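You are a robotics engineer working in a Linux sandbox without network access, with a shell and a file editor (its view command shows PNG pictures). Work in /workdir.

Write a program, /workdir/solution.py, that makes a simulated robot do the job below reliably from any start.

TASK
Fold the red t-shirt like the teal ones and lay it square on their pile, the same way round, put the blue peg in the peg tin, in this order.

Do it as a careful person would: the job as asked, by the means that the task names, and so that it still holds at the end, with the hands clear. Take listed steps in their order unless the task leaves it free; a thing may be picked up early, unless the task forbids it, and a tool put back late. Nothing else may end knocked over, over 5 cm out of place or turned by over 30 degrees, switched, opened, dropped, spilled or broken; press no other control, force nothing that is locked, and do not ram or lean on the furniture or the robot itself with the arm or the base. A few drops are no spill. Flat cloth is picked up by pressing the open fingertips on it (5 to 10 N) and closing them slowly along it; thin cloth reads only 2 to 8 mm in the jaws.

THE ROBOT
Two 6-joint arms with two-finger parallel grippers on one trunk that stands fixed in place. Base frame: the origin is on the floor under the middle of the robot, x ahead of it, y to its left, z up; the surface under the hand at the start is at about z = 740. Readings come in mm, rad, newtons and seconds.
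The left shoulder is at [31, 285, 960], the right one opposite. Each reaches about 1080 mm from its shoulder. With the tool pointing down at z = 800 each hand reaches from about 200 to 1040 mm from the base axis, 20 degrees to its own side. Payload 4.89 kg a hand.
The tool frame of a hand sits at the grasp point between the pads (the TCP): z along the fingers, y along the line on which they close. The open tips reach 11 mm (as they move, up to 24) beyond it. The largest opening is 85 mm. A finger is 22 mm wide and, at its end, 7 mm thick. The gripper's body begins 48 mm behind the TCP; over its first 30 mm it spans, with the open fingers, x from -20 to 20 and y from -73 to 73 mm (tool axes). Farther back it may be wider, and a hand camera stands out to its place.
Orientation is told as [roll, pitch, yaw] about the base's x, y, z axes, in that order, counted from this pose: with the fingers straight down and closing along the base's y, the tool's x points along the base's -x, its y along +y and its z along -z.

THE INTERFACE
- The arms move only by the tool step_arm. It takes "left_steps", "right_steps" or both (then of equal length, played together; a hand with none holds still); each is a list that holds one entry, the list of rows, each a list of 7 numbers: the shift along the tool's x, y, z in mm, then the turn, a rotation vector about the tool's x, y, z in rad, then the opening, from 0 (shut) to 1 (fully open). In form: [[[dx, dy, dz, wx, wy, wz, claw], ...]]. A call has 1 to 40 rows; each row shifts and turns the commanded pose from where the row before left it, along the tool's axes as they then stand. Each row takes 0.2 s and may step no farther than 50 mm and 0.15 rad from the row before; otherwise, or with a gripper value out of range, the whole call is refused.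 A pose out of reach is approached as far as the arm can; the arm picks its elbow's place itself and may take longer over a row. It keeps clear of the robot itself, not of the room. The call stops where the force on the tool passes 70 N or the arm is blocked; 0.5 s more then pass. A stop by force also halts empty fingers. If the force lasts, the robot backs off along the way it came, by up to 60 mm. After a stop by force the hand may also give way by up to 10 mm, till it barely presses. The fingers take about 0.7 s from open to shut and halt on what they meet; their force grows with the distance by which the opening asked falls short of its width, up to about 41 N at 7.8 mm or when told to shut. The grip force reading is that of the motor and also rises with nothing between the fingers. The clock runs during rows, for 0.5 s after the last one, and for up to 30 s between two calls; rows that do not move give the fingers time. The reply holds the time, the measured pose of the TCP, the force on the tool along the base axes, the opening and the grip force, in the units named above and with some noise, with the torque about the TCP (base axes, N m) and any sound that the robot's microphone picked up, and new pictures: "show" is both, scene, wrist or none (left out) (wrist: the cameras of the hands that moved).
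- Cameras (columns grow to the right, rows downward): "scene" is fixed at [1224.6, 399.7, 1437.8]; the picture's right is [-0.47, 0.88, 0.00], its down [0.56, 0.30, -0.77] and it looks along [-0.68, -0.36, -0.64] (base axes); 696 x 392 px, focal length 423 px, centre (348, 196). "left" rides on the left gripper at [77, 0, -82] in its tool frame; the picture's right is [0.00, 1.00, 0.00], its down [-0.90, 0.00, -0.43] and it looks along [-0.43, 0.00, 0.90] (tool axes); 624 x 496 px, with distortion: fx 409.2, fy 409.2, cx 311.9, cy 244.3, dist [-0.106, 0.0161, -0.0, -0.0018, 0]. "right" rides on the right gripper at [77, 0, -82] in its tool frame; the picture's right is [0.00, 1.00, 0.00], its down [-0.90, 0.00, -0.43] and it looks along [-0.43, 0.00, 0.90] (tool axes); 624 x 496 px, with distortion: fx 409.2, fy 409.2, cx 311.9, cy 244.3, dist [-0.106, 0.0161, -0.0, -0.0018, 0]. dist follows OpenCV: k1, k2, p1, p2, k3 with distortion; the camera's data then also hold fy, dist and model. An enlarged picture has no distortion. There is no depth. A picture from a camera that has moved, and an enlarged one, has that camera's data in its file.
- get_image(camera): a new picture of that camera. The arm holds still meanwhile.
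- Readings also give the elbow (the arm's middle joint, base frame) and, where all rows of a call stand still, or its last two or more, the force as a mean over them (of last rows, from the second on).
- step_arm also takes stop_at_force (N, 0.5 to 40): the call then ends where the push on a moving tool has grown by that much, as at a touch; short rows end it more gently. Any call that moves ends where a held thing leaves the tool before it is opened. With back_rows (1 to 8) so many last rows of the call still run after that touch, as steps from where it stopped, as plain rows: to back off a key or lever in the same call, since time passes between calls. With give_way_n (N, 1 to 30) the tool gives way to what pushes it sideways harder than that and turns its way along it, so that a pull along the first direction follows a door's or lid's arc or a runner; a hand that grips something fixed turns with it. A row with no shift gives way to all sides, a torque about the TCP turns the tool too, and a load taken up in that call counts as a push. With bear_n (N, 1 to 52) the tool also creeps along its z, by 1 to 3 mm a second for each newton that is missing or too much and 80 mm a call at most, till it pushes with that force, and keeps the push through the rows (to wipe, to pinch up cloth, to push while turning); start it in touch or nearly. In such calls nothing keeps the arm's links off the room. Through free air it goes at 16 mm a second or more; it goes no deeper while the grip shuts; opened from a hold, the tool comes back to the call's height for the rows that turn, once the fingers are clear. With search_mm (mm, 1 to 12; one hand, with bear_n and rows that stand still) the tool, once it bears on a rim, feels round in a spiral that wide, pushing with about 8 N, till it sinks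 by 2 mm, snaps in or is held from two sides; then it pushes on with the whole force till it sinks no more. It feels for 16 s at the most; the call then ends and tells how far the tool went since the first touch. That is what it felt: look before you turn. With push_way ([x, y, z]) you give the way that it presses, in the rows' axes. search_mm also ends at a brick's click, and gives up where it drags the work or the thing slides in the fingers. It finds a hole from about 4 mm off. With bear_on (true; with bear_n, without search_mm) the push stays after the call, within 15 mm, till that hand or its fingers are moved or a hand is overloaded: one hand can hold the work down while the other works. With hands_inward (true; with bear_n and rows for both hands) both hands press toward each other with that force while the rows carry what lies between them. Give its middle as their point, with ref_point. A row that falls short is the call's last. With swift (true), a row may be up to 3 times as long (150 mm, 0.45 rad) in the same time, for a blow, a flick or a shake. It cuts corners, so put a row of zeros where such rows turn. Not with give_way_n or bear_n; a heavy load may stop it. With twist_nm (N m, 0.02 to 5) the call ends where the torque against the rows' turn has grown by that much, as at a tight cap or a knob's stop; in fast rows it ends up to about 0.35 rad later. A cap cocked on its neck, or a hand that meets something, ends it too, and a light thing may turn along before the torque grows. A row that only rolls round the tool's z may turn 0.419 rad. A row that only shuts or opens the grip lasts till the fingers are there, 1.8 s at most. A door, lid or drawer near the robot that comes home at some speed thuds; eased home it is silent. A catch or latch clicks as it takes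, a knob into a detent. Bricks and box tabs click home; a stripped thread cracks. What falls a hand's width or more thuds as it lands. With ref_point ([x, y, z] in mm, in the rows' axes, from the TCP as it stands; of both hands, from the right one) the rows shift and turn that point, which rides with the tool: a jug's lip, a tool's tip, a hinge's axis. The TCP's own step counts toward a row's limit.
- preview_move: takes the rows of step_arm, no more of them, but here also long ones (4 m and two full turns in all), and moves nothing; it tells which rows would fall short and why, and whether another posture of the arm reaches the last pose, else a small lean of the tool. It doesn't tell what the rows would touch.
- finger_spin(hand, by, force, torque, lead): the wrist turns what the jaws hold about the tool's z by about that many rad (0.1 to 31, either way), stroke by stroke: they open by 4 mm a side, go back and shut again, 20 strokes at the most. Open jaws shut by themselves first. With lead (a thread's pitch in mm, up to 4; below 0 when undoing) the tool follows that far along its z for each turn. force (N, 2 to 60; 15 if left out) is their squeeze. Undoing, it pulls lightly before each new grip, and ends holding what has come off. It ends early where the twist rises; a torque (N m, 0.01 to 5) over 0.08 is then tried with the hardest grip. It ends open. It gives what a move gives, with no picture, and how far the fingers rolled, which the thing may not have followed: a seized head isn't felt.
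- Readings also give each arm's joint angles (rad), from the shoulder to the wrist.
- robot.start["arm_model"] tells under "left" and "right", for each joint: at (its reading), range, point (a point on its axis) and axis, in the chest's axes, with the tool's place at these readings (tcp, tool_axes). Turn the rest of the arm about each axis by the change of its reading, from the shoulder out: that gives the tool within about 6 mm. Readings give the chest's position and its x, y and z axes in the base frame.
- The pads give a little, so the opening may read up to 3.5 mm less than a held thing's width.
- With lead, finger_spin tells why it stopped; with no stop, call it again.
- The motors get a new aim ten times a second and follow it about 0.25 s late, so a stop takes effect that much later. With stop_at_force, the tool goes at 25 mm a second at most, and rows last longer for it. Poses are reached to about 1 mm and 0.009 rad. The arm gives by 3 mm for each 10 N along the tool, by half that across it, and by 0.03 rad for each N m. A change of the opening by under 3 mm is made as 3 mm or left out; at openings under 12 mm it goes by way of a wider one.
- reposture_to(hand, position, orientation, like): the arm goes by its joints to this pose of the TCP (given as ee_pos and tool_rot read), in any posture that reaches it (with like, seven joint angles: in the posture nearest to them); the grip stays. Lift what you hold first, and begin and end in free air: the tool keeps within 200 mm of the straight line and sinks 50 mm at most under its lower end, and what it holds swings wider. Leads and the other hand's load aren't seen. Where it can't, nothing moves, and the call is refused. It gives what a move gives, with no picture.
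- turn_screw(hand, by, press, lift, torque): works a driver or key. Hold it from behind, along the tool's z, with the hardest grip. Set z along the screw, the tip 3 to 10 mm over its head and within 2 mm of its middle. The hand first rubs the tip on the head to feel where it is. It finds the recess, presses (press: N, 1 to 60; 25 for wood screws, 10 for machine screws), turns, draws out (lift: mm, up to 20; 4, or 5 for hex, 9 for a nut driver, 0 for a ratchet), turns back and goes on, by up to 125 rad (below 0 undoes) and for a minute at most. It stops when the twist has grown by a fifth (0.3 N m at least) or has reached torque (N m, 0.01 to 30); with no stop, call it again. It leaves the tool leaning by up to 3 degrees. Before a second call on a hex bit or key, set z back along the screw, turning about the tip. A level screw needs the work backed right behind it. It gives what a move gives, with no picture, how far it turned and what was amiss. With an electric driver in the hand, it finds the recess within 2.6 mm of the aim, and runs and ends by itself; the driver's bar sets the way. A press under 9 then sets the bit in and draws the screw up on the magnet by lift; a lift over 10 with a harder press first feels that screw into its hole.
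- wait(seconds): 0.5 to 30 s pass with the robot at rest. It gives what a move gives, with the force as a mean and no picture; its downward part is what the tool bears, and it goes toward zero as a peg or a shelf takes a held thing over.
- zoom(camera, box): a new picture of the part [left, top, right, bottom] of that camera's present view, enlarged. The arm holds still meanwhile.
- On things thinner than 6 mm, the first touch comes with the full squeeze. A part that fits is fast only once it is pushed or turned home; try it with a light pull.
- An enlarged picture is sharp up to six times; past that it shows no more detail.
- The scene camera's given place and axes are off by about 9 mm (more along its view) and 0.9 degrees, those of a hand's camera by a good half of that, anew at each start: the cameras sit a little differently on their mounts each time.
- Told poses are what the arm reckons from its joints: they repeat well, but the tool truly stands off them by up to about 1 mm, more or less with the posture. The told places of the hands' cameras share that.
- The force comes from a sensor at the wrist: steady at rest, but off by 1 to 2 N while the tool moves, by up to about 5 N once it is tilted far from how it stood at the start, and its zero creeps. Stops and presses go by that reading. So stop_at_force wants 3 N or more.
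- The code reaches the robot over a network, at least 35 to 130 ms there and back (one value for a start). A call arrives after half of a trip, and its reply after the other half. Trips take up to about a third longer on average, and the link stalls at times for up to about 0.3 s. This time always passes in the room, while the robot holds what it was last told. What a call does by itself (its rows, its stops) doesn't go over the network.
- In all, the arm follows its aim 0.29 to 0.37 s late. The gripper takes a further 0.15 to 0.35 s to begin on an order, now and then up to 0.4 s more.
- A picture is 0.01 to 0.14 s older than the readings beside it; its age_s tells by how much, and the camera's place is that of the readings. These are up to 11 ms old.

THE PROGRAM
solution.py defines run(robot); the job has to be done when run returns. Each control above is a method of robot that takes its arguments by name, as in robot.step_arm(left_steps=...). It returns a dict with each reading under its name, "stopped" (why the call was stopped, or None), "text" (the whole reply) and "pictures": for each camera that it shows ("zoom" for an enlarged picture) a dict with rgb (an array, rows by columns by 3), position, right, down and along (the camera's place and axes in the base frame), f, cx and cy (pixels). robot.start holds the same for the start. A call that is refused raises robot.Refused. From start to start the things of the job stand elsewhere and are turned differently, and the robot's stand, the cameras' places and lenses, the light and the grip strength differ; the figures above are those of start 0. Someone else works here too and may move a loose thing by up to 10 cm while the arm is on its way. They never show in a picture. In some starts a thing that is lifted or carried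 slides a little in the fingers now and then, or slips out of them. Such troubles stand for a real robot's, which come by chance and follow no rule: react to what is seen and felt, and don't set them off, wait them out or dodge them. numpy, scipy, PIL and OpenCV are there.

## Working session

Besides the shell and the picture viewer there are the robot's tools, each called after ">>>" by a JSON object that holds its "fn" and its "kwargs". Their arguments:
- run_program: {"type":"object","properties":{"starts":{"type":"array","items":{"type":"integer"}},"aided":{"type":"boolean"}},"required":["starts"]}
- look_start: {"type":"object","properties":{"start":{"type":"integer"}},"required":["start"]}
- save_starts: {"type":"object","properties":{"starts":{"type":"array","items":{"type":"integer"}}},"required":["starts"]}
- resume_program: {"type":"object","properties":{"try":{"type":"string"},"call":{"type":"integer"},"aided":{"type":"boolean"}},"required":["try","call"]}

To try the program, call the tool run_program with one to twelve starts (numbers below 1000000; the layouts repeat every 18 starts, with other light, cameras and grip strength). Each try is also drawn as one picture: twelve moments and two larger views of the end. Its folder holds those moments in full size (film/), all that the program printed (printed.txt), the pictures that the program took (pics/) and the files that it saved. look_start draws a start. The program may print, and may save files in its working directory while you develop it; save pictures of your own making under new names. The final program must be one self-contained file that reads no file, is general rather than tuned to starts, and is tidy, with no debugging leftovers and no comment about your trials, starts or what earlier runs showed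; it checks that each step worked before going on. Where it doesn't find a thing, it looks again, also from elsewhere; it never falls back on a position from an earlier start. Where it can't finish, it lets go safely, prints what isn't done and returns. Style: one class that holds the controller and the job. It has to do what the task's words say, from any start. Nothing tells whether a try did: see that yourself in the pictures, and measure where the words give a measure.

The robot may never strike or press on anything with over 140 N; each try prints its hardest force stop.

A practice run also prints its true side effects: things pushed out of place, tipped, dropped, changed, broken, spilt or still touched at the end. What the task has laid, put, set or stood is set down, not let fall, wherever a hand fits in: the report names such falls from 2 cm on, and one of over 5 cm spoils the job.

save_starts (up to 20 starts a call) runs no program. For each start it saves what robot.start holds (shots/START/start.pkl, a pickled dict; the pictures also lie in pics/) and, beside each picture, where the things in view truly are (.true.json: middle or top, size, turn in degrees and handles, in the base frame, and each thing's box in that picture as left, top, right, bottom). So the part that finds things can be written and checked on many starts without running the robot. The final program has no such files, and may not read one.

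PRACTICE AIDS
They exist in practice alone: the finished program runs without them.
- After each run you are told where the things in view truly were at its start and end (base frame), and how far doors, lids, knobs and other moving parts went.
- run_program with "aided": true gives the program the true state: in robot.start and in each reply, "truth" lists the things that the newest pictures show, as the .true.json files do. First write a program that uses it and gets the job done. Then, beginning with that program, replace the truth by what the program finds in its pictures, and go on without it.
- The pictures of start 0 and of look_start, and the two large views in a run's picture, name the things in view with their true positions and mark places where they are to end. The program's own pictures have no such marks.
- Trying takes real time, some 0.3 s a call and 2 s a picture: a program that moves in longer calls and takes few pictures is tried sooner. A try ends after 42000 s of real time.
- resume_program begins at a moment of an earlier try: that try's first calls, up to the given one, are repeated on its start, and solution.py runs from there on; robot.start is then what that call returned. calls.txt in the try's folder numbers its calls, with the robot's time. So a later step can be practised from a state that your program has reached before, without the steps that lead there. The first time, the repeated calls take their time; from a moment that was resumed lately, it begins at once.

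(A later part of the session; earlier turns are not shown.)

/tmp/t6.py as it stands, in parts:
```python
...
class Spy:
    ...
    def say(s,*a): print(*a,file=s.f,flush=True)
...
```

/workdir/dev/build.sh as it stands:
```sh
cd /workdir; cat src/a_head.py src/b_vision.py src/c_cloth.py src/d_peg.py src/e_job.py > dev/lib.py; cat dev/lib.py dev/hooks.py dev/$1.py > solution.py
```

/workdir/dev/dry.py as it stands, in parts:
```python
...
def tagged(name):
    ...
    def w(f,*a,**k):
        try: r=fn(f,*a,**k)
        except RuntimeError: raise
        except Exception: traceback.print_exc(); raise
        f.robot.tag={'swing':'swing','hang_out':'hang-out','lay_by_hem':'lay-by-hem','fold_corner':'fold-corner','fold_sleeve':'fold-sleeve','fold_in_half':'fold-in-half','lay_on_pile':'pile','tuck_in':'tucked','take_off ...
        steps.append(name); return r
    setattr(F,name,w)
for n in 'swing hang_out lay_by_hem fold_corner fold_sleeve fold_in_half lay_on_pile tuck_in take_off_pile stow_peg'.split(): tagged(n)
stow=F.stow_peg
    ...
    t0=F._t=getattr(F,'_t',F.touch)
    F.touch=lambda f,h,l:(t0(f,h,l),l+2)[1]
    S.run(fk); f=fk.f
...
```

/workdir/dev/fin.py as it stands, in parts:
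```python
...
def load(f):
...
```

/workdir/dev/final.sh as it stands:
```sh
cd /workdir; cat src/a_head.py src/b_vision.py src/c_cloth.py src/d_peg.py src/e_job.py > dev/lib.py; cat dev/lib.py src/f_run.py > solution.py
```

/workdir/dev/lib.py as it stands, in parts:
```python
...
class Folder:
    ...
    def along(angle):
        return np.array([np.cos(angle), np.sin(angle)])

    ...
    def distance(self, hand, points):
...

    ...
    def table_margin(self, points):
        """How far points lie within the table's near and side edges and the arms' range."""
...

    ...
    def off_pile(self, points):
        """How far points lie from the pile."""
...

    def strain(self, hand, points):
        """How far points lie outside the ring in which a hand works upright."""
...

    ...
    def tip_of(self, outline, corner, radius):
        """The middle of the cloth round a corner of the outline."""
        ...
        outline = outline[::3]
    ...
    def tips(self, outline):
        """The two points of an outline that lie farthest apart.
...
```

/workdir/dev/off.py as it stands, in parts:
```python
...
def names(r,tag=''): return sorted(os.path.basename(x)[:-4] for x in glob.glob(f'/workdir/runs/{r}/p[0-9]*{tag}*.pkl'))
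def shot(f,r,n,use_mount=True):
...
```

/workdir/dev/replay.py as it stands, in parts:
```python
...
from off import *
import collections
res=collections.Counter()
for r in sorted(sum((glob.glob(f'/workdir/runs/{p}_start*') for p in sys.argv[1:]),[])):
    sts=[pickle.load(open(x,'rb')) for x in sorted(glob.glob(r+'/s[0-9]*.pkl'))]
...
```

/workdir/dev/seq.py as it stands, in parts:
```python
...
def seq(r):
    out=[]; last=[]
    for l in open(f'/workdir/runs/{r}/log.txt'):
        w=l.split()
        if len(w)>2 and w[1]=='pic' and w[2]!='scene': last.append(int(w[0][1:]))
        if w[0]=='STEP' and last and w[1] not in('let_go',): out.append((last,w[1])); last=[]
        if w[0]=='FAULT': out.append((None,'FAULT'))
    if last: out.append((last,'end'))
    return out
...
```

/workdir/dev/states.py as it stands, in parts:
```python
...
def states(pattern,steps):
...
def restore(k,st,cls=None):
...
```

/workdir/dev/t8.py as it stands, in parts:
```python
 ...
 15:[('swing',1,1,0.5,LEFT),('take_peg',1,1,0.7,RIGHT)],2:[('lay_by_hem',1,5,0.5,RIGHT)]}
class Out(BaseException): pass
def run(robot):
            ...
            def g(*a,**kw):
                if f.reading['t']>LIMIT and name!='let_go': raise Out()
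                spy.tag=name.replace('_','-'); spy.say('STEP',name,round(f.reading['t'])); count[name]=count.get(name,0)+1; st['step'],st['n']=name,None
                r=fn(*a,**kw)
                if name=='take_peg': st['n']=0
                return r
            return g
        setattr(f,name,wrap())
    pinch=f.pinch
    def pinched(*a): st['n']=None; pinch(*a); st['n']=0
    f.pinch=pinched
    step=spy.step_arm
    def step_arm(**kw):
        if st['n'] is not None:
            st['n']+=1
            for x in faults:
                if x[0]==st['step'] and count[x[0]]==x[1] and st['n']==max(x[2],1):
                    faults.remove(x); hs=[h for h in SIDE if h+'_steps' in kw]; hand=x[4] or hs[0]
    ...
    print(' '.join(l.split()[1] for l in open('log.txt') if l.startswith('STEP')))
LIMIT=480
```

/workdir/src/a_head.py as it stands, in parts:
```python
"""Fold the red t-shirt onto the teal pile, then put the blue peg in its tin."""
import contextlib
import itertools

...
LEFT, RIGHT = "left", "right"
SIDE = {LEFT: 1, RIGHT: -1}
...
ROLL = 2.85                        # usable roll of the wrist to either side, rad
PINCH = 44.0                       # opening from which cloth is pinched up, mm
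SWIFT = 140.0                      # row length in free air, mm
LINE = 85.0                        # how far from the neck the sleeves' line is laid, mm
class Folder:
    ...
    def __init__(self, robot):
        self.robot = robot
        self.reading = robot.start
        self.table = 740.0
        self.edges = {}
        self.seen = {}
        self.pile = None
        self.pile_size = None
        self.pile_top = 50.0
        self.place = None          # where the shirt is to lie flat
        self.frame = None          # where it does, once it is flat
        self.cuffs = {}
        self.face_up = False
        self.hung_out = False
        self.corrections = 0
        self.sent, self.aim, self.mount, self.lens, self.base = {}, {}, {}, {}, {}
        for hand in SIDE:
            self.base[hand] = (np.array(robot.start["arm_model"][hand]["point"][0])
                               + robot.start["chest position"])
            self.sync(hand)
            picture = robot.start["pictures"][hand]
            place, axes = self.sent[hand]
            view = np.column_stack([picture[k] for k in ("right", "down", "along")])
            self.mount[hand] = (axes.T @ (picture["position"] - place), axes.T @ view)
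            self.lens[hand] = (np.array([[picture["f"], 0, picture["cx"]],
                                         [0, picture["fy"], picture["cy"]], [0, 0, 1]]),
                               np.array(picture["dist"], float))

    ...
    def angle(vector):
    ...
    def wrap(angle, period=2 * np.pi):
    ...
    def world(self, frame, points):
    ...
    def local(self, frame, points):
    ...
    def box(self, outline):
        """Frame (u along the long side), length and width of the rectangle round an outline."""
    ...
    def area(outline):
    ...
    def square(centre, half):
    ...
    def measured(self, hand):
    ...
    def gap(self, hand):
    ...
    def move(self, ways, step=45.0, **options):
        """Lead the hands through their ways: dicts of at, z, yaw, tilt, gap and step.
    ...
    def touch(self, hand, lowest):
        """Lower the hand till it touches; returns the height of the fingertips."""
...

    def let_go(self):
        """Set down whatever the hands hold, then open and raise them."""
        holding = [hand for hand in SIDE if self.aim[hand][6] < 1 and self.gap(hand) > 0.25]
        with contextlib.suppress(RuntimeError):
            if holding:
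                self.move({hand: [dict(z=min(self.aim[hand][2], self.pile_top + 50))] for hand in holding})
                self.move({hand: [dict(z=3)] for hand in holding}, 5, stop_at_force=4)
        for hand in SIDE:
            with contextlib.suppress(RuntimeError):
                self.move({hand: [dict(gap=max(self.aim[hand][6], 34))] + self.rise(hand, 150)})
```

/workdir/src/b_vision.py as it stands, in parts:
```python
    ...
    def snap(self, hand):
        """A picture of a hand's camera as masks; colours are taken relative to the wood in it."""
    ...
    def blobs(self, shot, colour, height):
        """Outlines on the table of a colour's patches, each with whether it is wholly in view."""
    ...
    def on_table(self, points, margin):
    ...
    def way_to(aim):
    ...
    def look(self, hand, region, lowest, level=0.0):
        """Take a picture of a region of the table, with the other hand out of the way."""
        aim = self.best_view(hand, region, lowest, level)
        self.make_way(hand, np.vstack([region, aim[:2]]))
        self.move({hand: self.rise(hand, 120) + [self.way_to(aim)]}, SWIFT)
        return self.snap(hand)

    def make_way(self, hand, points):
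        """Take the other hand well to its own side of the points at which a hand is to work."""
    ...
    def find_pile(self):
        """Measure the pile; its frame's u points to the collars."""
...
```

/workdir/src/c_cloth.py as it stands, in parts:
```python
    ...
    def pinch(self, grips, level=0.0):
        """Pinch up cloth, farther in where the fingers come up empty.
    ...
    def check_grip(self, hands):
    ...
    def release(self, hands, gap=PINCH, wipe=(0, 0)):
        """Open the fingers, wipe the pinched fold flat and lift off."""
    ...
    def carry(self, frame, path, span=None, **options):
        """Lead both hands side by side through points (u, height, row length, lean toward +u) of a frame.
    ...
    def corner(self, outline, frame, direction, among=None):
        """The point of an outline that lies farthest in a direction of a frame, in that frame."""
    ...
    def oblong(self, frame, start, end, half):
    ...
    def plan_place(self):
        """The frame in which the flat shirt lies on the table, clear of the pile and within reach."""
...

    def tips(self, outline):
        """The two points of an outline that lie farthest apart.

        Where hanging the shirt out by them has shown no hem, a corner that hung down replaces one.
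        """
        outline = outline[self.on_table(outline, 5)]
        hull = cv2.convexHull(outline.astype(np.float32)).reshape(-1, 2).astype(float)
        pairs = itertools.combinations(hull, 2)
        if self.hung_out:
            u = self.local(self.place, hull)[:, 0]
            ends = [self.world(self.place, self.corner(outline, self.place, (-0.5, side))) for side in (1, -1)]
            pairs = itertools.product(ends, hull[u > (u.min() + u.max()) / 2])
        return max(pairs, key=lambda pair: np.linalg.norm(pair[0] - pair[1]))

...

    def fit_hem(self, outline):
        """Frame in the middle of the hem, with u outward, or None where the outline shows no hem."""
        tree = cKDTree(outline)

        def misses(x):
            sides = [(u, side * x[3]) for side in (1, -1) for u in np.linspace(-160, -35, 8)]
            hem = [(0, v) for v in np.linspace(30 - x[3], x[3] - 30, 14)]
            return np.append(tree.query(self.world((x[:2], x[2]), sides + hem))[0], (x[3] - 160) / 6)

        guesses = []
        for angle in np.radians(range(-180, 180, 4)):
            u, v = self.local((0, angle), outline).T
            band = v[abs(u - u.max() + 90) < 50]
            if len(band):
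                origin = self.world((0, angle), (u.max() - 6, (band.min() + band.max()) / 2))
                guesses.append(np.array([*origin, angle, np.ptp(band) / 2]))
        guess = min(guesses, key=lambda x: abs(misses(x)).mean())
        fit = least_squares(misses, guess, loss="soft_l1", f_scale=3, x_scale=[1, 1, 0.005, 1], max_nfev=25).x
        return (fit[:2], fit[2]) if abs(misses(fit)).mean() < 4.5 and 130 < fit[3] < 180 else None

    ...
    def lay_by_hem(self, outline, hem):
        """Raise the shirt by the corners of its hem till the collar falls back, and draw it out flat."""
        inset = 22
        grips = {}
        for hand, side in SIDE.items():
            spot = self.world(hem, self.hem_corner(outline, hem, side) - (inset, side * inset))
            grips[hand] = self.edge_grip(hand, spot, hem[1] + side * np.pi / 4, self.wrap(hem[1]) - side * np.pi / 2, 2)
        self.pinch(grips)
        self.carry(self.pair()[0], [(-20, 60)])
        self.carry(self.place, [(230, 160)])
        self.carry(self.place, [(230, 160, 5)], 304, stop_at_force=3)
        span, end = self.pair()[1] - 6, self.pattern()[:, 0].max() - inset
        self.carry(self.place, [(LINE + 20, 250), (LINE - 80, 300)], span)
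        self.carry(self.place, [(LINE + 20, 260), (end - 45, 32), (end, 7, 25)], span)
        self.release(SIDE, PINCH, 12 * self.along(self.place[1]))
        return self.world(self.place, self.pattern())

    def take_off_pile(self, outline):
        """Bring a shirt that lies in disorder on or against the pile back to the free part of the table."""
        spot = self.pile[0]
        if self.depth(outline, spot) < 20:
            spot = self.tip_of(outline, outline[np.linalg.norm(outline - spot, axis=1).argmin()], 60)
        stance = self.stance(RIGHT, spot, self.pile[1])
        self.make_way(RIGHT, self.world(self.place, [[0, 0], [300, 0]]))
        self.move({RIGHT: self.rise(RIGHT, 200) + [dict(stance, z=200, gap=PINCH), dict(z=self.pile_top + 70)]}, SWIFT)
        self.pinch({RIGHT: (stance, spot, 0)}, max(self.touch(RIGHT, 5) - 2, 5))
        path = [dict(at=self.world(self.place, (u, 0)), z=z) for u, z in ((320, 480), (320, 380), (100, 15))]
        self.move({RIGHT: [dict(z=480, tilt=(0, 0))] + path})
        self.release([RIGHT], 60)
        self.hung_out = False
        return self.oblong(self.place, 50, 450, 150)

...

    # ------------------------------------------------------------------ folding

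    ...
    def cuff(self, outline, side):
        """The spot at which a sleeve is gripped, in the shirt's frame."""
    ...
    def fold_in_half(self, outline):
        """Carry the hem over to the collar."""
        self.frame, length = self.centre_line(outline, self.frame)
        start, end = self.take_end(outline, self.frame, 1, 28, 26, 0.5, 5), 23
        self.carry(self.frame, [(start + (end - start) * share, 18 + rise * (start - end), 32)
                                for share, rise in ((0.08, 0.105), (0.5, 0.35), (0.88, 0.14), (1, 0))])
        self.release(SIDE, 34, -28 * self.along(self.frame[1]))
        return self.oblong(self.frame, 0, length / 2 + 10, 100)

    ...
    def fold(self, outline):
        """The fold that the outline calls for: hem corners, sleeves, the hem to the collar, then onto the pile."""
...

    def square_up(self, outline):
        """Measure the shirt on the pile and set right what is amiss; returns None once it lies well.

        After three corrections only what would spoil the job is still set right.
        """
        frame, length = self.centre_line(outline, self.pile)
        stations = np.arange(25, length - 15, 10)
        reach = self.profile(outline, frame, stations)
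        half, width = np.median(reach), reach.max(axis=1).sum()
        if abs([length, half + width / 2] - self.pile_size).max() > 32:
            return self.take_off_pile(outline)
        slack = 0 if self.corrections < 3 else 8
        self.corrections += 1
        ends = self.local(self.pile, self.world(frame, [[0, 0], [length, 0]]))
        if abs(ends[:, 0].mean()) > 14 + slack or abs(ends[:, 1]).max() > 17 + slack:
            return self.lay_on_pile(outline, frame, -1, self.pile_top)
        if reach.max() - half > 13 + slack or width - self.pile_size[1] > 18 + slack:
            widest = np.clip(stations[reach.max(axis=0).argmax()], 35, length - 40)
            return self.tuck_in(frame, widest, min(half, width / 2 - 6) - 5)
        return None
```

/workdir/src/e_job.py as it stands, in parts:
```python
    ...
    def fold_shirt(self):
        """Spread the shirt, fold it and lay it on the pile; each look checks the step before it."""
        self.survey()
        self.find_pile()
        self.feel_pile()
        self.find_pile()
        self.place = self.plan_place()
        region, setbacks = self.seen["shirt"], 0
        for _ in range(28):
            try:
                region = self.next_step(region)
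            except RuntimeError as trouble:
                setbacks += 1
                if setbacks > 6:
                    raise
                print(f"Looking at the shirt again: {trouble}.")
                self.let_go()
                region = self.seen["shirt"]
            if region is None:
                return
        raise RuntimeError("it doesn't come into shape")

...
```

```bash
cd /workdir; sed -i 's/        w=l.split()$/        w=l.split() or [""]/' dev/seq.py; cat > dev/swingroom.py <<'E'
import sys; sys.path.insert(0,'/workdir/dev')
from states import *
import itertools
for pat in('013_*','015_*','017_*'):
  for r,k,n,prev,label,st in states(pat,('swing','hang_out')):
    f=restore(k,st); o=st['outline']
    right,left=sorted((f.tip_of(o,t,30) for t in f.tips(o)),key=lambda p:p[1])
    if label=='hang_out':
        if prev=='swing' and n<45: print('      hang: outline off pile %.0f'%f.off_pile(o).min(),'table %.0f'%f.table_margin(o).min(),'apart %.0f'%np.linalg.norm(left-right),'L reach %.0f'%f.distance('left',left))
        continue
    near,far=sorted((left,right),key=lambda p:p[0]); choices=[(far,near,-1.65,0),(near,far,1.65,250)]
    def cost(option):
        (_,pivot,direction,s),miss,length=option; spot=pivot+length*f.along(direction+miss)
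        return 6*max(75-f.off_pile(spot),0)+6*max(50-f.table_margin(spot),0)+f.strain('right',spot)+f.strain('left',spot)+80*abs(miss)-length+s
    (tip,pivot,d,s),miss,length=min(itertools.product(choices,np.linspace(-0.75,0.55,14),range(290,366,15)),key=cost)
    goal=pivot+length*f.along(d+miss); line=np.linspace(pivot,goal,12)
    print(r[:3],k,n,'opt',s,'apart %.0f'%np.linalg.norm(tip-pivot),'line %.0f'%f.off_pile(line).min(),'margin %.0f'%f.table_margin(goal),'L %.0f %.0f'%(f.distance('left',tip),f.distance('left',goal)))
E
python dev/swingroom.py | tr '\n' '|' | sed 's/|      hang:/ ->/g' | tr '|' '\n'
```

```text
015 72 26 opt 0 apart 216 line 97 margin 354 L 888 833 -> outline off pile 74 table 165 apart 390 L reach 802
015 73 28 opt 0 apart 216 line 94 margin 89 L 920 825 -> outline off pile 55 table 59 apart 437 L reach 977
015 74 26 opt 0 apart 219 line 76 margin 409 L 853 757 -> outline off pile 49 table 124 apart 404 L reach 792
015 76 26 opt 0 apart 217 line 104 margin 392 L 733 766 -> outline off pile 71 table 214 apart 405 L reach 724
015 77 26 opt 0 apart 217 line 77 margin 235 L 753 587 -> outline off pile 66 table 140 apart 382 L reach 654
015 78 26 opt 0 apart 217 line 83 margin 401 L 686 696 -> outline off pile 67 table 162 apart 401 L reach 647
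015 81 26 opt 0 apart 218 line 99 margin 411 L 820 819 -> outline off pile 78 table 158 apart 389 L reach 726
015 82 26 opt 0 apart 216 line 78 margin 395 L 803 843 -> outline off pile 49 table 155 apart 401 L reach 760
015 84 26 opt 0 apart 218 line 82 margin 388 L 775 733 -> outline off pile 54 table 170 apart 424 L reach 778
015 85 26 opt 0 apart 214 line 88 margin 378 L 757 810 -> outline off pile 60 table 218 apart 427 L reach 825
015 86 26 opt 0 apart 217 line 101 margin 386 L 816 849 -> outline off pile 80 table 131 apart 382 L reach 702
015 88 26 opt 0 apart 217 line 72 margin 296 L 899 883 -> outline off pile 53 table 120 apart 418 L reach 878
017 0 26 opt 0 apart 215 line 97 margin 354 L 887 834 -> outline off pile 73 table 158 apart 388 L reach 803
017 0 49 opt 0 apart 194 line 0 margin 145 L 875 932
017 10 26 opt 0 apart 219 line 74 margin 398 L 802 841 -> outline off pile 51 table 166 apart 400 L reach 765
017 12 26 opt 0 apart 217 line 83 margin 389 L 776 735 -> outline off pile 64 table 170 apart 421 L reach 776
017 13 26 opt 0 apart 215 line 88 margin 377 L 758 809 -> outline off pile 65 table 219 apart 428 L reach 825
017 13 111 opt 250 apart 181 line 39 margin 142 L 463 444
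017 13 119 opt 0 apart 209 line 5 margin 37 L 436 662
017 13 133 opt 0 apart 259 line 41 margin 132 L 517 1003
017 13 157 opt 0 apart 255 line 19 margin 23 L 658 629
017 14 26 opt 0 apart 218 line 100 margin 384 L 816 849 -> outline off pile 83 table 133 apart 385 L reach 709
017 15 26 opt 0 apart 217 line 77 margin 385 L 833 817
017 15 38 opt 0 apart 318 line 83 margin 412 L 969 744
017 2 26 opt 0 apart 218 line 75 margin 409 L 853 757 -> outline off pile 51 table 122 apart 398 L reach 785
017 4 26 opt 0 apart 217 line 105 margin 391 L 733 767 -> outline off pile 90 table 205 apart 411 L reach 718
017 4 51 opt 0 apart 255 line 263 margin 372 L 791 712
017 5 26 opt 0 apart 217 line 80 margin 163 L 752 527 -> outline off pile 63 table 137 apart 403 L reach 671
017 7 26 opt 0 apart 216 line 77 margin 344 L 761 772 -> outline off pile 55 table 218 apart 403 L reach 774
017 7 79 opt 0 apart 269 line 38 margin 318 L 646 746
017 7 212 opt 0 apart 300 line 41 margin 336 L 669 778
017 8 26 opt 0 apart 218 line 100 margin 400 L 790 822 -> outline off pile 75 table 207 apart 408 L reach 784
017 9 26 opt 0 apart 216 line 99 margin 412 L 820 820 -> outline off pile 79 table 163 apart 381 L reach 720
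017 9 112 opt 0 apart 285 line 61 margin 14 L 587 674
017 9 120 opt 0 apart 220 line 48 margin 59 L 555 1003
```

```bash
cd /workdir; python - <<'E'
def rep(fn,a,b):
    s=open(fn).read(); assert s.count(a)==1,(fn,a,s.count(a)); open(fn,'w').write(s.replace(a,b))
def between(fn,a,b,new):
    s=open(fn).read(); i=s.index(a); j=s.index(b,i) if b else len(s); open(fn,'w').write(s[:i]+new+s[j:])
A='src/a_head.py'; B='src/b_vision.py'; C='src/c_cloth.py'; J='src/e_job.py'
rep(A,'import contextlib\n','import collections\nimport contextlib\n')
rep(A,'''        self.hung_out = False
''','''        self.streak = collections.Counter()
''')
rep(A,'''        self.seen = {}
''','''        self.seen = {}
        self.shot = None
''')
between(A,'    def let_go(self):',None,'''    def let_go(self):
        """Set down whatever the hands hold, then open and raise them, side by side where that can be done."""
        shut = [hand for hand in SIDE if self.aim[hand][6] < 1]
        with contextlib.suppress(RuntimeError):
            if any(self.gap(hand) > 0.25 for hand in shut):
                self.move({hand: [dict(z=min(self.aim[hand][2], self.pile_top + 50))] for hand in shut})
                self.move({hand: [dict(z=3)] for hand in shut}, 5, stop_at_force=4)
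        for hands in (SIDE, [LEFT], [RIGHT]):
            ways = {hand: [dict(gap=max(self.aim[hand][6], 34))] + self.rise(hand, 150)
                    for hand in hands if self.aim[hand][6] < 30 or self.rise(hand, 150)}
            with contextlib.suppress(RuntimeError):
                if ways:
                    self.move(ways)
''')
rep(B,'''        self.move({hand: self.rise(hand, 120) + [self.way_to(aim)]}, SWIFT)
        return self.snap(hand)
''','''        self.move({hand: self.rise(hand, 120) + [self.way_to(aim)]}, SWIFT)
        self.shot = self.snap(hand)
        return self.shot
''')
between(C,'    def tips(self, outline):','    def fit_hem','''    def note(self, step):
        """Count how often a step has been taken in a row."""
        self.streak = collections.Counter({step: self.streak[step] + 1})

    def tips(self, outline):
        """The spots by which the left and the right hand are to hang the shirt out.

        On a heap they are the two that lie farthest apart. Where hanging it out has shown no hem,
        the corners that hung down are taken: both after a short hold, else the one on the right.
        """
        free = outline[self.on_table(outline, 5) & (self.off_pile(outline) > 40)]
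        if len(free) < 3:
            raise RuntimeError("no edge of the shirt lies free")
        if self.streak["hang out"]:
            near_left, near_right, left, right, far = (
                self.world(self.place, self.corner(free, self.place, way))
                for way in ((-0.5, 1), (-0.5, -1), (0.3, 1), (0.3, -1), (1, -0.6)))
            pair = (left, right) if np.linalg.norm(near_left - near_right) < 370 else (far, near_right)
        else:
            hull = cv2.convexHull(free.astype(np.float32)).reshape(-1, 2).astype(float)
            pair = max(itertools.combinations(hull, 2), key=lambda ends: np.linalg.norm(ends[0] - ends[1]))
            pair = sorted(pair, key=lambda point: -point[1])
        return [self.tip_of(outline, point, 30) for point in pair]

    def plan_swing(self, near, far):
        """The best arc on which one tip can be drawn round the other, as tip, start, sweep and points, or None."""
        plans = []
        for (tip, pivot, direction, surcharge), miss, length in itertools.product(
                [(far, near, -1.65, 0), (near, far, 1.65, 250)], np.linspace(-0.75, 0.55, 14), range(290, 366, 15)):
            start, radius = self.angle(tip - pivot), np.linalg.norm(tip - pivot)
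            sweep = self.wrap(direction + miss - start + 2) - 2
            arc = [pivot + (radius + (length - radius) * share) * self.along(start + sweep * share)
                   for share in (1 / 3, 2 / 3, 1)]
            goal = arc[-1]
            if (self.off_pile(np.linspace([pivot] * 3, arc, 10)).min() > 60 and self.table_margin(goal) > 45
                    and self.distance(LEFT, tip) < 1030):
                cost = (6 * max(75 - self.off_pile(goal), 0) + self.strain(RIGHT, goal) + self.strain(LEFT, goal)
                        + 80 * abs(miss) - length + surcharge)
                plans.append((cost, (tip, start, sweep, arc)))
        return min(plans, key=lambda plan: plan[0])[1] if plans else None

    def swing(self, tip, start, sweep, arc):
        """Draw a tip along an arc, to where both hands reach the shirt."""
        self.note("swing")
        stance = self.stance(LEFT, tip, start + np.pi / 2, self.angle(self.along(start)))
        self.make_way(LEFT, [tip, arc[-1]])
        self.pinch({LEFT: (stance, tip, 0)})
        heading = self.heading(LEFT, arc[-1])
        twist = np.clip(stance["yaw"] + sweep, heading - ROLL, heading + ROLL) - stance["yaw"]
        ways = [dict(at=point, z=height, yaw=stance["yaw"] + twist * (i + 1) / 3, tilt=(0, 0))
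                for i, (point, height) in enumerate(zip(arc, (85, 85, 35)))]
        self.move({LEFT: [dict(z=65)] + ways + [dict(z=5, step=30)]})
        self.check_grip([LEFT])
        self.release([LEFT], 60)
        return np.vstack([self.seen["shirt"], self.square(arc[-1], 20)])

    def hang_out(self, left, right):
        """Lift the shirt by two tips, draw it taut and lay it down toward the robot."""
        across = self.angle(left - right)
        slack = 0 if self.streak["hang out"] else 60
        self.pinch({LEFT: (self.stance(LEFT, left, across + np.pi / 2, across - np.pi), left, 0),
                    RIGHT: (self.stance(RIGHT, right, across + np.pi / 2, across), right, 0)})
        self.carry(self.pair()[0], [(0, 170)])
        self.carry(self.place, [(330, 420)], min(self.pair()[1] + slack, 440))
        self.carry(self.place, [(330, 420, 6)], 504, stop_at_force=3)
        span = self.pair()[1] - 6
        self.carry(self.place, [(LINE + 400, 400), (LINE + 370, 330), (LINE + 20, 38), (LINE, 11, 30)], span)
        self.release(SIDE, 52)
        self.note("hang out")
        return self.world(self.place, [[LINE - 30, 255], [LINE - 30, -255], [LINE + 290, 170], [LINE + 290, -190]])

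''')
rep(C,'''        """Raise the shirt by the corners of its hem till the collar falls back, and draw it out flat."""
''','''        """Raise the shirt by the corners of its hem till the collar falls back, and draw it out flat.

        Where that hasn't freed the collar, the shirt is lifted clear of the table.
        """
''')
rep(C,'''        self.carry(self.place, [(LINE + 20, 250), (LINE - 80, 300)], span)
        self.carry(self.place, [(LINE + 20, 260), (end - 45, 32), (end, 7, 25)], span)
        self.release(SIDE, PINCH, 12 * self.along(self.place[1]))
''','''        if self.streak["lay by hem"]:
            self.carry(self.place, [(LINE + 20, 480), (0, 480, 25), (0, 480), (0, 425, 25)], span)
        else:
            self.carry(self.place, [(LINE + 20, 250), (LINE - 80, 300)], span)
        self.carry(self.place, [(LINE + 20, 330 if self.streak["lay by hem"] else 260), (end - 45, 32), (end, 7, 25)], span)
        self.release(SIDE, PINCH, 12 * self.along(self.place[1]))
        self.note("lay by hem")
''')
between(C,'    def take_off_pile','    # ------------------------------------------------------------------ folding','''    def shake_out(self, spot):
        """Lift a shirt that lies in disorder clear by one spot, and lay it out on the free part of the table."""
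        self.note("shake out")
        hand = LEFT if self.strain(LEFT, spot) < 30 else RIGHT
        path = {LEFT: [(200, -170, 540), (200, -170, 470), (200, 200, 15)],
                RIGHT: [(320, 0, 480), (320, 0, 380), (100, 0, 15)]}[hand]
        points = self.world(self.place, [point[:2] for point in path])
        stance = self.stance(hand, spot, self.pile[1], 0.0)
        self.make_way(hand, [spot, *points])
        self.move({hand: self.rise(hand, 200) + [dict(stance, z=200, gap=PINCH), dict(z=self.pile_top + 70)]}, SWIFT)
        self.pinch({hand: (stance, spot, 0)}, self.touch(hand, 0) - 2)
        self.move({hand: [dict(z=480, tilt=(0, 0))] + [dict(at=at, z=z) for at, (_, _, z) in zip(points, path)]})
        self.check_grip([hand])
        self.release([hand], 60)
        self.find_pile()
        self.place = self.plan_place()
        return self.oblong(self.place, 60, 340, 200)

    def spread(self, outline):
        """One step toward a shirt that lies flat on its face, with the hem away from the robot.

        Like each step of the folding, it returns the region in which the shirt is to be looked for next.
        """
        hem = self.fit_hem(outline)
        if hem is not None and abs(self.wrap(hem[1] - self.place[1])) < 0.7:
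            length = -self.local(hem, outline)[:, 0].min()
            frame = self.world(hem, (-length, 0)), self.wrap(hem[1])
            astray = np.linalg.norm(self.local(self.place, [frame[0], hem[0]]) - [[0, 0], [length, 0]], axis=1).max()
            flat = length > 415 and astray < 55
            if flat and not self.face_up:
                self.note("fold")
                self.frame = frame
                self.cuffs = {side: self.cuff(outline, side) for side in (1, -1)}
                return self.fold(outline)
            if flat or self.streak["lay by hem"] > 2:
                # laid down on the left, the right sleeve leads to the other face
                return self.shake_out(self.world(frame, self.corner(outline, frame, (0, -1)) + (0, 35)))
            return self.lay_by_hem(outline, hem)
        left, right = self.tips(outline)
        apart, beside = (220, -60) if self.streak["hang out"] else (290, 130)
        if (self.streak["hang out"] < 5 and np.linalg.norm(left - right) > apart and left[1] - right[1] > beside
                and max(self.distance(LEFT, left), self.distance(RIGHT, right)) < 1030):
            return self.hang_out(left, right)
        if not self.streak["hang out"] and self.streak["swing"] < 2:
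            plan = self.plan_swing(*sorted((left, right), key=lambda point: point[0]))
            if plan:
                return self.swing(*plan)
        return self.shake_out(left if self.streak["hang out"] else right)

''')
rep(C,'''        self.carry(self.frame, [(start + (end - start) * share, 18 + rise * (start - end), 32)
                                for share, rise in ((0.08, 0.105), (0.5, 0.35), (0.88, 0.14), (1, 0))])
''','''        arc = [(start + (end - start) * share, 18 + rise * (start - end), 32)
               for share, rise in ((0.08, 0.105), (0.5, 0.35), (0.88, 0.14), (1, 0))]
        try:
            self.carry(self.frame, arc)
        except RuntimeError:
            reached = self.local(self.frame, self.pair()[0][0])[0]
            self.carry(self.frame, [point for point in arc[::-1] if point[0] > reached] + [(start, 12, 25)])
            raise
''')
rep(C,'''        """Carry the hem over to the collar."""''','''        """Carry the hem over to the collar; where a hand loses it, the other one lays it back."""''')
rep(C,'''    def square_up(self, outline):''','''    def pile_moved(self):
        """Whether the last picture shows teal well beside the place where the pile was measured."""
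        return any(self.area(outline) > 1500 and 32 < self.off_pile(outline).max() < 140
                   for outline, _ in self.blobs(self.shot, "teal", self.pile_top - 12))

    def square_up(self, outline):''')
rep(C,'''        if abs([length, half + width / 2] - self.pile_size).max() > 32:
            return self.take_off_pile(outline)
''','''        if abs([length, half + width / 2] - self.pile_size).max() > 32 or self.pile_moved():
            self.corrections = 0
            return self.shake_out(self.tip_of(outline, self.box(outline)[0][0], 60))
''')
rep(J,'range(28)','range(45)')
rep(J,'setbacks > 6','setbacks > 8')
E
grep -n "hung_out\|take_off_pile" src/*.py; awk 'length>120 {print FILENAME":"FNR": "$0}' src/*.py
```

```text
src/c_cloth.py:255:         self.carry(self.place, [(LINE + 20, 330 if self.streak["lay by hem"] else 260), (end - 45, 32), (end, 7, 25)], span)
```

```bash
cd /workdir; python - <<'E'
def rep(fn,a,b):
    s=open(fn).read(); assert s.count(a)==1,(fn,a,s.count(a)); open(fn,'w').write(s.replace(a,b))
C='src/c_cloth.py'; J='src/e_job.py'
rep(C,'''                plans.append((cost, (tip, start, sweep, arc)))''','''                plans.append((cost, (tip, direction + miss - sweep, sweep, arc)))''')
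rep(C,'''        self.note("swing")
        stance = self.stance(LEFT, tip, start + np.pi / 2, self.angle(self.along(start)))
''','''        stance = self.stance(LEFT, tip, start + np.pi / 2, start)
''')
rep(C,'''        self.release([LEFT], 60)
''','''        self.release([LEFT], 60)
        self.note("swing")
''')
rep(C,'''        if self.streak["lay by hem"]:
            self.carry(self.place, [(LINE + 20, 480), (0, 480, 25), (0, 480), (0, 425, 25)], span)
        else:
            self.carry(self.place, [(LINE + 20, 250), (LINE - 80, 300)], span)
        self.carry(self.place, [(LINE + 20, 330 if self.streak["lay by hem"] else 260), (end - 45, 32), (end, 7, 25)], span)
''','''        if self.streak["lay by hem"]:
            self.carry(self.place, [(LINE + 20, 480), (-15, 480, 25), (-15, 480), (-15, 425, 25)], span)
        else:
            self.carry(self.place, [(LINE + 20, 250), (LINE - 80, 300)], span)
        self.carry(self.place, [(LINE + 20, 260), (end - 45, 32), (end, 7, 25)], span)
''')
rep(C,'''        self.note("shake out")
''','')
rep(C,'self.touch(hand, 0) - 2)','self.touch(hand, 2) - 2)')
rep(C,'''        self.release([hand], 60)
        self.find_pile()
''','''        self.release([hand], 60)
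        self.streak.clear()
        self.find_pile()
''')
rep(C,'''                self.note("fold")
''','''                self.streak.clear()
''')
rep(C,'''            if flat or self.streak["lay by hem"] > 2:''','''            if flat or max(self.streak["lay by hem"], self.streak["setback"]) > 2:''')
rep(C,'''        apart, beside = (220, -60) if self.streak["hang out"] else (290, 130)
        if (self.streak["hang out"] < 5 and np.linalg.norm(left - right) > apart and left[1] - right[1] > beside
''','''        if self.streak["hang out"] > 4 or self.streak["setback"] > 1:
            return self.shake_out(right if self.streak["setback"] % 2 else left)
        apart, beside = (220, -60) if self.streak["hang out"] else (290, 130)
        if (np.linalg.norm(left - right) > apart and left[1] - right[1] > beside
''')
rep(J,'''                self.let_go()
                region = self.seen["shirt"]
''','''                self.let_go()
                self.note("setback")
                region = self.seen["shirt"]
''')
E
awk 'length>120 {print FILENAME":"FNR": "$0}' src/*.py; sh dev/final.sh; sed -i "s/'take_off_pile':'heap'/'shake_out':'heap'/; s/tuck_in take_off_pile/tuck_in shake_out/" dev/dry.py; sed -i 's/    F.blobs=lambda.*/    F.pile_moved=lambda f:False/' dev/fake.py; python dev/dry.py 1 6 11 16 3 17
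cat > dev/same.py <<'E'
"""Old and new decisions on the recorded states."""
import sys; sys.path.insert(0,'/workdir/dev')
from states import *
import solution_016 as O, solution as N
class Done(Exception): pass
def decide(M,k,st,hung):
    f=restore(k,st,M.Folder); out=[]
    if M is O: f.hung_out=hung
    elif hung: f.note('hang out')
    for name in('hang_out','lay_by_hem','fold','take_off_pile','shake_out'):
        setattr(f,name,lambda *a,name=name: out.append((name,[np.round(x).astype(int).tolist() for x in a if np.shape(x if not isinstance(x,tuple) else 0)==(2,)])))
    f.make_way=lambda *a:None; f.check_grip=lambda *a:None; f.release=lambda *a:None
    f.pinch=lambda g:out.append(('swing',np.round(g['left'][1]).astype(int).tolist(),round(g['left'][0]['yaw'],2)))
    f.move=lambda w:out.append((np.round(w['left'][3]['at']).astype(int).tolist(),round(w['left'][3]['yaw'],2)))
    f.spread(st['outline']); return out
for pat in('015_*','017_*'):
    for r,k,n,prev,label,st in states(pat,('swing','hang_out','lay_by_hem','take_off_pile')):
        if 'start2' in r and n>100: continue
        a,b=decide(O,k,st,prev=='hang_out'),decide(N,k,st,prev=='hang_out')
        if a!=b: print(r,n,prev,a,'->',b)
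# the pile check
import json
worst=0
for pat in('015_*','017_*'):
  for d in sorted(glob.glob('/workdir/runs/'+pat)):
    r=os.path.basename(d); k=int(r.split('start')[1])
    for n in names(r,'_lay-on-pile')[:1]+names(r,'_push')[:1]+names(r,'_relay')[:1]:
        if 'dist' not in ld(r,n)[0]: continue
        st=pickle.load(open(f'{d}/s{n[1:4]}.pkl','rb')); st['outline']=None; f=restore(k,st,N.Folder); f.shot=shot(f,r,n)
        b=[(round(f.area(o)),round(f.off_pile(o).max())) for o,_ in f.blobs(f.shot,'teal',f.pile_top-12) if f.area(o)>500]
        if b: print(r,n,b,f.pile_moved())
E
python dev/same.py
```

```text
Looking at the shirt again: the cloth lies too near the pile.
Looking at the shirt again: the cloth lies too near the pile.
Looking at the shirt again: the cloth lies too near the pile.
Looking at the shirt again: the cloth lies too near the pile.
Looking at the shirt again: the cloth lies too near the pile.
Looking at the shirt again: the cloth lies too near the pile.
Looking at the shirt again: the cloth lies too near the pile.
Looking at the shirt again: the cloth lies too near the pile.
Not done: folding the red t-shirt onto the pile and putting the blue peg in the tin (the cloth lies too near the pile).
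1 263 ['swing', 'hang_out', 'lay_by_hem', 'fold_corner', 'fold_corner', 'fold_sleeve', 'fold_sleeve', 'fold_in_half', 'lay_on_pile', 'lay_on_pile', 'tuck_in'] {('fold-in-half', 'l'): [812.97, 1.22, 1.18, 587.8], ('pile', 'l'): [808.57, 1.23, 1.6, 526.27]}
Looking at the shirt again: the cloth lies too near the pile.
Looking at the shirt again: the cloth lies too near the pile.
Looking at the shirt again: the cloth lies too near the pile.
Looking at the shirt again: the cloth lies too near the pile.
Looking at the shirt again: the cloth lies too near the pile.
Looking at the shirt again: the cloth lies too near the pile.
Looking at the shirt again: the cloth lies too near the pile.
Looking at the shirt again: the cloth lies too near the pile.
Not done: folding the red t-shirt onto the pile and putting the blue peg in the tin (the cloth lies too near the pile).
6 279 ['swing', 'hang_out', 'lay_by_hem', 'fold_corner', 'fold_corner', 'fold_sleeve', 'fold_sleeve', 'fold_in_half', 'lay_on_pile', 'lay_on_pile', 'tuck_in'] {}
Looking at the shirt again: the cloth lies too near the pile.
Looking at the shirt again: the cloth lies too near the pile.
Looking at the shirt again: the cloth lies too near the pile.
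Looking at the shirt again: the cloth lies too near the pile.
Looking at the shirt again: the cloth lies too near the pile.
Looking at the shirt again: the cloth lies too near the pile.
Looking at the shirt again: the cloth lies too near the pile.
Looking at the shirt again: the cloth lies too near the pile.
Not done: folding the red t-shirt onto the pile and putting the blue peg in the tin (the cloth lies too near the pile).
11 285 ['swing', 'hang_out', 'lay_by_hem', 'fold_corner', 'fold_corner', 'fold_sleeve', 'fold_sleeve', 'fold_in_half', 'lay_on_pile', 'lay_on_pile', 'tuck_in'] {}
Looking at the shirt again: the cloth lies too near the pile.
Looking at the shirt again: the cloth lies too near the pile.
Looking at the shirt again: the cloth lies too near the pile.
Looking at the shirt again: the cloth lies too near the pile.
Looking at the shirt again: the cloth lies too near the pile.
Looking at the shirt again: the cloth lies too near the pile.
Looking at the shirt again: the cloth lies too near the pile.
Looking at the shirt again: the cloth lies too near the pile.
Not done: folding the red t-shirt onto the pile and putting the blue peg in the tin (the cloth lies too near the pile).
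16 285 ['swing', 'hang_out', 'lay_by_hem', 'fold_corner', 'fold_corner', 'fold_sleeve', 'fold_sleeve', 'fold_in_half', 'lay_on_pile', 'lay_on_pile', 'tuck_in'] {}
Looking at the shirt again: the cloth lies too near the pile.
Looking at the shirt again: the cloth lies too near the pile.
Looking at the shirt again: the cloth lies too near the pile.
Looking at the shirt again: the cloth lies too near the pile.
Looking at the shirt again: the cloth lies too near the pile.
Looking at the shirt again: the cloth lies too near the pile.
Looking at the shirt again: the cloth lies too near the pile.
Looking at the shirt again: the cloth lies too near the pile.
Not done: folding the red t-shirt onto the pile and putting the blue peg in the tin (the cloth lies too near the pile).
3 284 ['swing', 'hang_out', 'lay_by_hem', 'fold_corner', 'fold_corner', 'fold_sleeve', 'fold_sleeve', 'fold_in_half', 'lay_on_pile', 'lay_on_pile', 'tuck_in'] {}
Looking at the shirt again: the cloth lies too near the pile.
Looking at the shirt again: the cloth lies too near the pile.
Looking at the shirt again: the cloth lies too near the pile.
Looking at the shirt again: the cloth lies too near the pile.
Looking at the shirt again: the cloth lies too near the pile.
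Looking at the shirt again: the cloth lies too near the pile.
Looking at the shirt again: the cloth lies too near the pile.
Looking at the shirt again: the cloth lies too near the pile.
Not done: folding the red t-shirt onto the pile and putting the blue peg in the tin (the cloth lies too near the pile).
17 284 ['swing', 'hang_out', 'lay_by_hem', 'fold_corner', 'fold_corner', 'fold_sleeve', 'fold_sleeve', 'fold_in_half', 'lay_on_pile', 'lay_on_pile', 'tuck_in'] {}
017_start0 49 FAULT [('swing', [823, -8], np.float64(0.2)), ([515, -393], np.float64(-1.9))] -> [('swing', [633, -48], np.float64(0.2)), ([608, 287], np.float64(-0.94))]
017_start0 73 hang_out [('hang_out', [[473, 404], [614, 83]])] -> [('hang_out', [[676, 131], [458, -24]])]
017_start0 86 hang_out [('hang_out', [[459, 383], [647, -23]])] -> [('shake_out', [[648, -22]])]
017_start0 99 hang_out [('hang_out', [[590, 310], [472, -86]])] -> [('hang_out', [[678, 120], [470, -78]])]
017_start0 112 hang_out [('hang_out', [[731, 349], [457, -26]])] -> [('hang_out', [[702, 47], [457, -26]])]
017_start0 125 hang_out [('hang_out', [[479, 414], [724, 52]])] -> [('hang_out', [[724, 52], [467, -54]])]
017_start13 111 FAULT [('swing', [383, 89], np.float64(2.29)), ([492, 318], np.float64(1.6))] -> [('shake_out', [[506, -36]])]
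017_start13 119 swing [('swing', [488, 336], np.float64(1.24)), ([308, -193], np.float64(-1.9))] -> [('shake_out', [[421, 138]])]
017_start13 133 swing [('swing', [383, 16], np.float64(1.19)), ([403, -523], np.float64(-1.2))] -> [('swing', [287, -224], np.float64(1.19)), ([409, 380], np.float64(-1.64))]
017_start13 144 swing [('take_off_pile', [])] -> [('shake_out', [[392, -515]])]
017_start13 157 take_off_pile [('swing', [665, 163], np.float64(-0.07)), ([293, -164], np.float64(-1.9))] -> [('swing', [411, 181], np.float64(-0.07)), ([486, 409], np.float64(-0.94))]
017_start13 178 hang_out [('hang_out', [[430, 403], [490, 14]])] -> [('shake_out', [[522, 59]])]
017_start13 193 hang_out [('hang_out', [[419, 448], [605, 45]])] -> [('hang_out', [[663, 135], [413, -11]])]
017_start13 208 hang_out [('hang_out', [[418, 449], [593, 20]])] -> [('shake_out', [[595, 22]])]
017_start13 223 hang_out [('hang_out', [[434, 441], [569, 28]])] -> [('shake_out', [[574, 32]])]
017_start13 238 hang_out [('hang_out', [[412, 444], [488, -6]])] -> [('shake_out', [[558, 24]])]
017_start13 253 hang_out [('hang_out', [[426, 440], [483, -14]])] -> [('shake_out', [[483, -14]])]
017_start13 266 hang_out [('hang_out', [[417, 449], [598, 181]])] -> [('hang_out', [[598, 181], [443, -41]])]
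017_start4 71 hang_out [('hang_out', [[710, 344], [404, 44]])] -> [('hang_out', [[709, 342], [404, 44]])]
017_start7 66 FAULT [('take_off_pile', [])] -> [('hang_out', [[344, 328], [312, -43]])]
017_start7 79 take_off_pile [('swing', [688, 268], np.float64(0.18)), ([589, -106], np.float64(-1.1))] -> [('shake_out', [[423, 219]])]
017_start7 100 hang_out [('hang_out', [[595, 419], [394, 35]])] -> [('hang_out', [[693, 126], [394, 35]])]
017_start7 113 hang_out [('hang_out', [[584, 410], [423, -31]])] -> [('shake_out', [[604, 85]])]
017_start7 128 hang_out [('hang_out', [[556, 389], [427, -44]])] -> [('hang_out', [[600, 146], [425, -38]])]
017_start7 141 hang_out [('hang_out', [[487, 421], [419, -47]])] -> [('shake_out', [[441, -3]])]
017_start7 156 hang_out [('hang_out', [[485, 445], [414, -28]])] -> [('hang_out', [[607, 225], [414, -28]])]
017_start7 171 hang_out [('hang_out', [[596, 243], [422, -43]])] -> [('hang_out', [[598, 237], [423, -37]])]
017_start7 184 hang_out [('hang_out', [[782, 266], [351, 116]])] -> [('hang_out', [[608, 390], [654, 105]])]
017_start7 199 hang_out [('take_off_pile', [])] -> [('hang_out', [[677, 136], [433, -41]])]
017_start7 212 take_off_pile [('swing', [719, 307], np.float64(0.39)), ([607, -133], np.float64(-1.1))] -> [('shake_out', [[442, 192]])]
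017_start7 233 hang_out [('hang_out', [[682, 326], [418, -48]])] -> [('hang_out', [[656, 116], [414, -39]])]
017_start9 112 FAULT [('swing', [634, 299], np.float64(0.48)), ([334, -195], np.float64(-1.7))] -> [('shake_out', [[381, 167]])]
017_start9 120 swing [('swing', [421, -2], np.float64(1.27)), ([379, -531], np.float64(-1.5))] -> [('shake_out', [[357, -212]])]
015_start85 p108_lay-on-pile [(592, 0)] False
```

```bash
cd /workdir; python - <<'E'
def rep(fn,a,b):
    s=open(fn).read(); assert s.count(a)==1,(fn,a,s.count(a)); open(fn,'w').write(s.replace(a,b))
C='src/c_cloth.py'
rep(C,'min(self.pair()[1] + slack, 440))','np.clip(self.pair()[1] + slack, 260, 440))')
rep(C,'(220, -60) if','(200, -60) if')
rep('dev/dry.py','(t0(f,h,l),l+2)[1]','(t0(f,h,l),70 if f.off_pile(f.aim[h][:2])==0 else l+2)[1]')
s=open('dev/t8.py').read()
i=s.index('FAULT='); j=s.index('class Out')
s=s[:i]+'''FAULT={0:[('hang_out',1,2,0.9,LEFT)],4:[('hang_out',1,4,0.3,RIGHT)],7:[('lay_by_hem',1,4,1.0,LEFT)],2:[('lay_by_hem',1,5,0.5,RIGHT)],
 9:[('fold_in_half',1,1,0.4,LEFT)],10:[('fold_in_half',1,1,0.7,RIGHT)],13:[('lay_on_pile',1,2,0.3,LEFT)],12:[('lay_on_pile',1,1,0.8,RIGHT)],
 5:[],8:[],14:[],1:[('lay_by_hem',1,4,0.5,LEFT)]}
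'''+s[j:]
s=s.replace("'take_off_pile'","'shake_out'").replace('LIMIT=480','LIMIT=560')
s=s.replace("    pinch=f.pinch\n","""    once=set()
    def first(x):
        if x in once: return False
        once.add(x); spy.say('FAULT',x); return True
    see=f.see_shirt
    def see_shirt(*a):
        o=see(*a); spy.say('RES face_up',f.face_up,dict(f.streak))
        if k==5 and f.streak['lay by hem'] and first('face'): f.face_up=True
        return o
    f.see_shirt=see_shirt
    if k==8:
        spread,locate,hover=f.spread,f.locate,f.hover
        f.spread=lambda o: f.lay_by_hem(o,f.fit_hem(o)) if f.streak['lay by hem'] and first('clear') else spread(o)
        def locate2(t):
            fr=locate(t); return (fr[0]+[60,-60],fr[1]) if first('locate '+t) else fr
        def hover2(t,fr):
            s_,seen=hover(t,fr)
            if t=='peg' and first('hover'): s_['at']=s_['at']+20*f.along(s_['yaw']+np.pi/2)
            return s_,seen
        f.locate,f.hover=locate2,hover2
    if k==14:
        lay=f.lay_on_pile
        def lay2(*a):
            if first('pile'): f.pile=(f.pile[0]+[0,55],f.pile[1])
            return lay(*a)
        f.lay_on_pile=lay2
    pinch=f.pinch
""")
open('dev/t9.py','w').write(s)
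E
sh dev/final.sh; python dev/dry.py 1 6 11 16 3 17; sh dev/build.sh t9; python -c "import solution"
```

```text
Looking for the peg again: a finger doesn't get down beside the peg.
Looking for the peg again: a finger doesn't get down beside the peg.
Looking for the peg again: a finger doesn't get down beside the peg.
Looking for the peg again: a finger doesn't get down beside the peg.
Looking for the peg again: a finger doesn't get down beside the peg.
1 386 ['swing', 'hang_out', 'lay_by_hem', 'fold_corner', 'fold_corner', 'fold_sleeve', 'fold_sleeve', 'fold_in_half', 'lay_on_pile', 'lay_on_pile', 'tuck_in', 'shake_out', 'swing', 'hang_out', 'lay_by_hem', 'fold_corner', 'fold_corner', 'fold_sleeve', 'fold_sleeve', 'fold_in_half', 'lay_on_pile'] {('fold-in-half', 'l'): [812.97, 1.22, 1.18, 587.8], ('pile', 'l'): [808.57, 1.23, 1.6, 526.27]}
6 315 ['swing', 'hang_out', 'lay_by_hem', 'fold_corner', 'fold_corner', 'fold_sleeve', 'fold_sleeve', 'fold_in_half', 'lay_on_pile', 'lay_on_pile', 'tuck_in', 'shake_out', 'swing', 'hang_out', 'lay_by_hem', 'fold_corner', 'fold_corner', 'fold_sleeve', 'fold_sleeve', 'fold_in_half', 'lay_on_pile', 'stow_peg'] {}
11 318 ['swing', 'hang_out', 'lay_by_hem', 'fold_corner', 'fold_corner', 'fold_sleeve', 'fold_sleeve', 'fold_in_half', 'lay_on_pile', 'lay_on_pile', 'tuck_in', 'shake_out', 'swing', 'hang_out', 'lay_by_hem', 'fold_corner', 'fold_corner', 'fold_sleeve', 'fold_sleeve', 'fold_in_half', 'lay_on_pile', 'stow_peg'] {}
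16 318 ['swing', 'hang_out', 'lay_by_hem', 'fold_corner', 'fold_corner', 'fold_sleeve', 'fold_sleeve', 'fold_in_half', 'lay_on_pile', 'lay_on_pile', 'tuck_in', 'shake_out', 'swing', 'hang_out', 'lay_by_hem', 'fold_corner', 'fold_corner', 'fold_sleeve', 'fold_sleeve', 'fold_in_half', 'lay_on_pile', 'stow_peg'] {}
3 317 ['swing', 'hang_out', 'lay_by_hem', 'fold_corner', 'fold_corner', 'fold_sleeve', 'fold_sleeve', 'fold_in_half', 'lay_on_pile', 'lay_on_pile', 'tuck_in', 'shake_out', 'swing', 'hang_out', 'lay_by_hem', 'fold_corner', 'fold_corner', 'fold_sleeve', 'fold_sleeve', 'fold_in_half', 'lay_on_pile', 'stow_peg'] {}
17 316 ['swing', 'hang_out', 'lay_by_hem', 'fold_corner', 'fold_corner', 'fold_sleeve', 'fold_sleeve', 'fold_in_half', 'lay_on_pile', 'lay_on_pile', 'tuck_in', 'shake_out', 'swing', 'hang_out', 'lay_by_hem', 'fold_corner', 'fold_corner', 'fold_sleeve', 'fold_sleeve', 'fold_in_half', 'lay_on_pile', 'stow_peg'] {}
```

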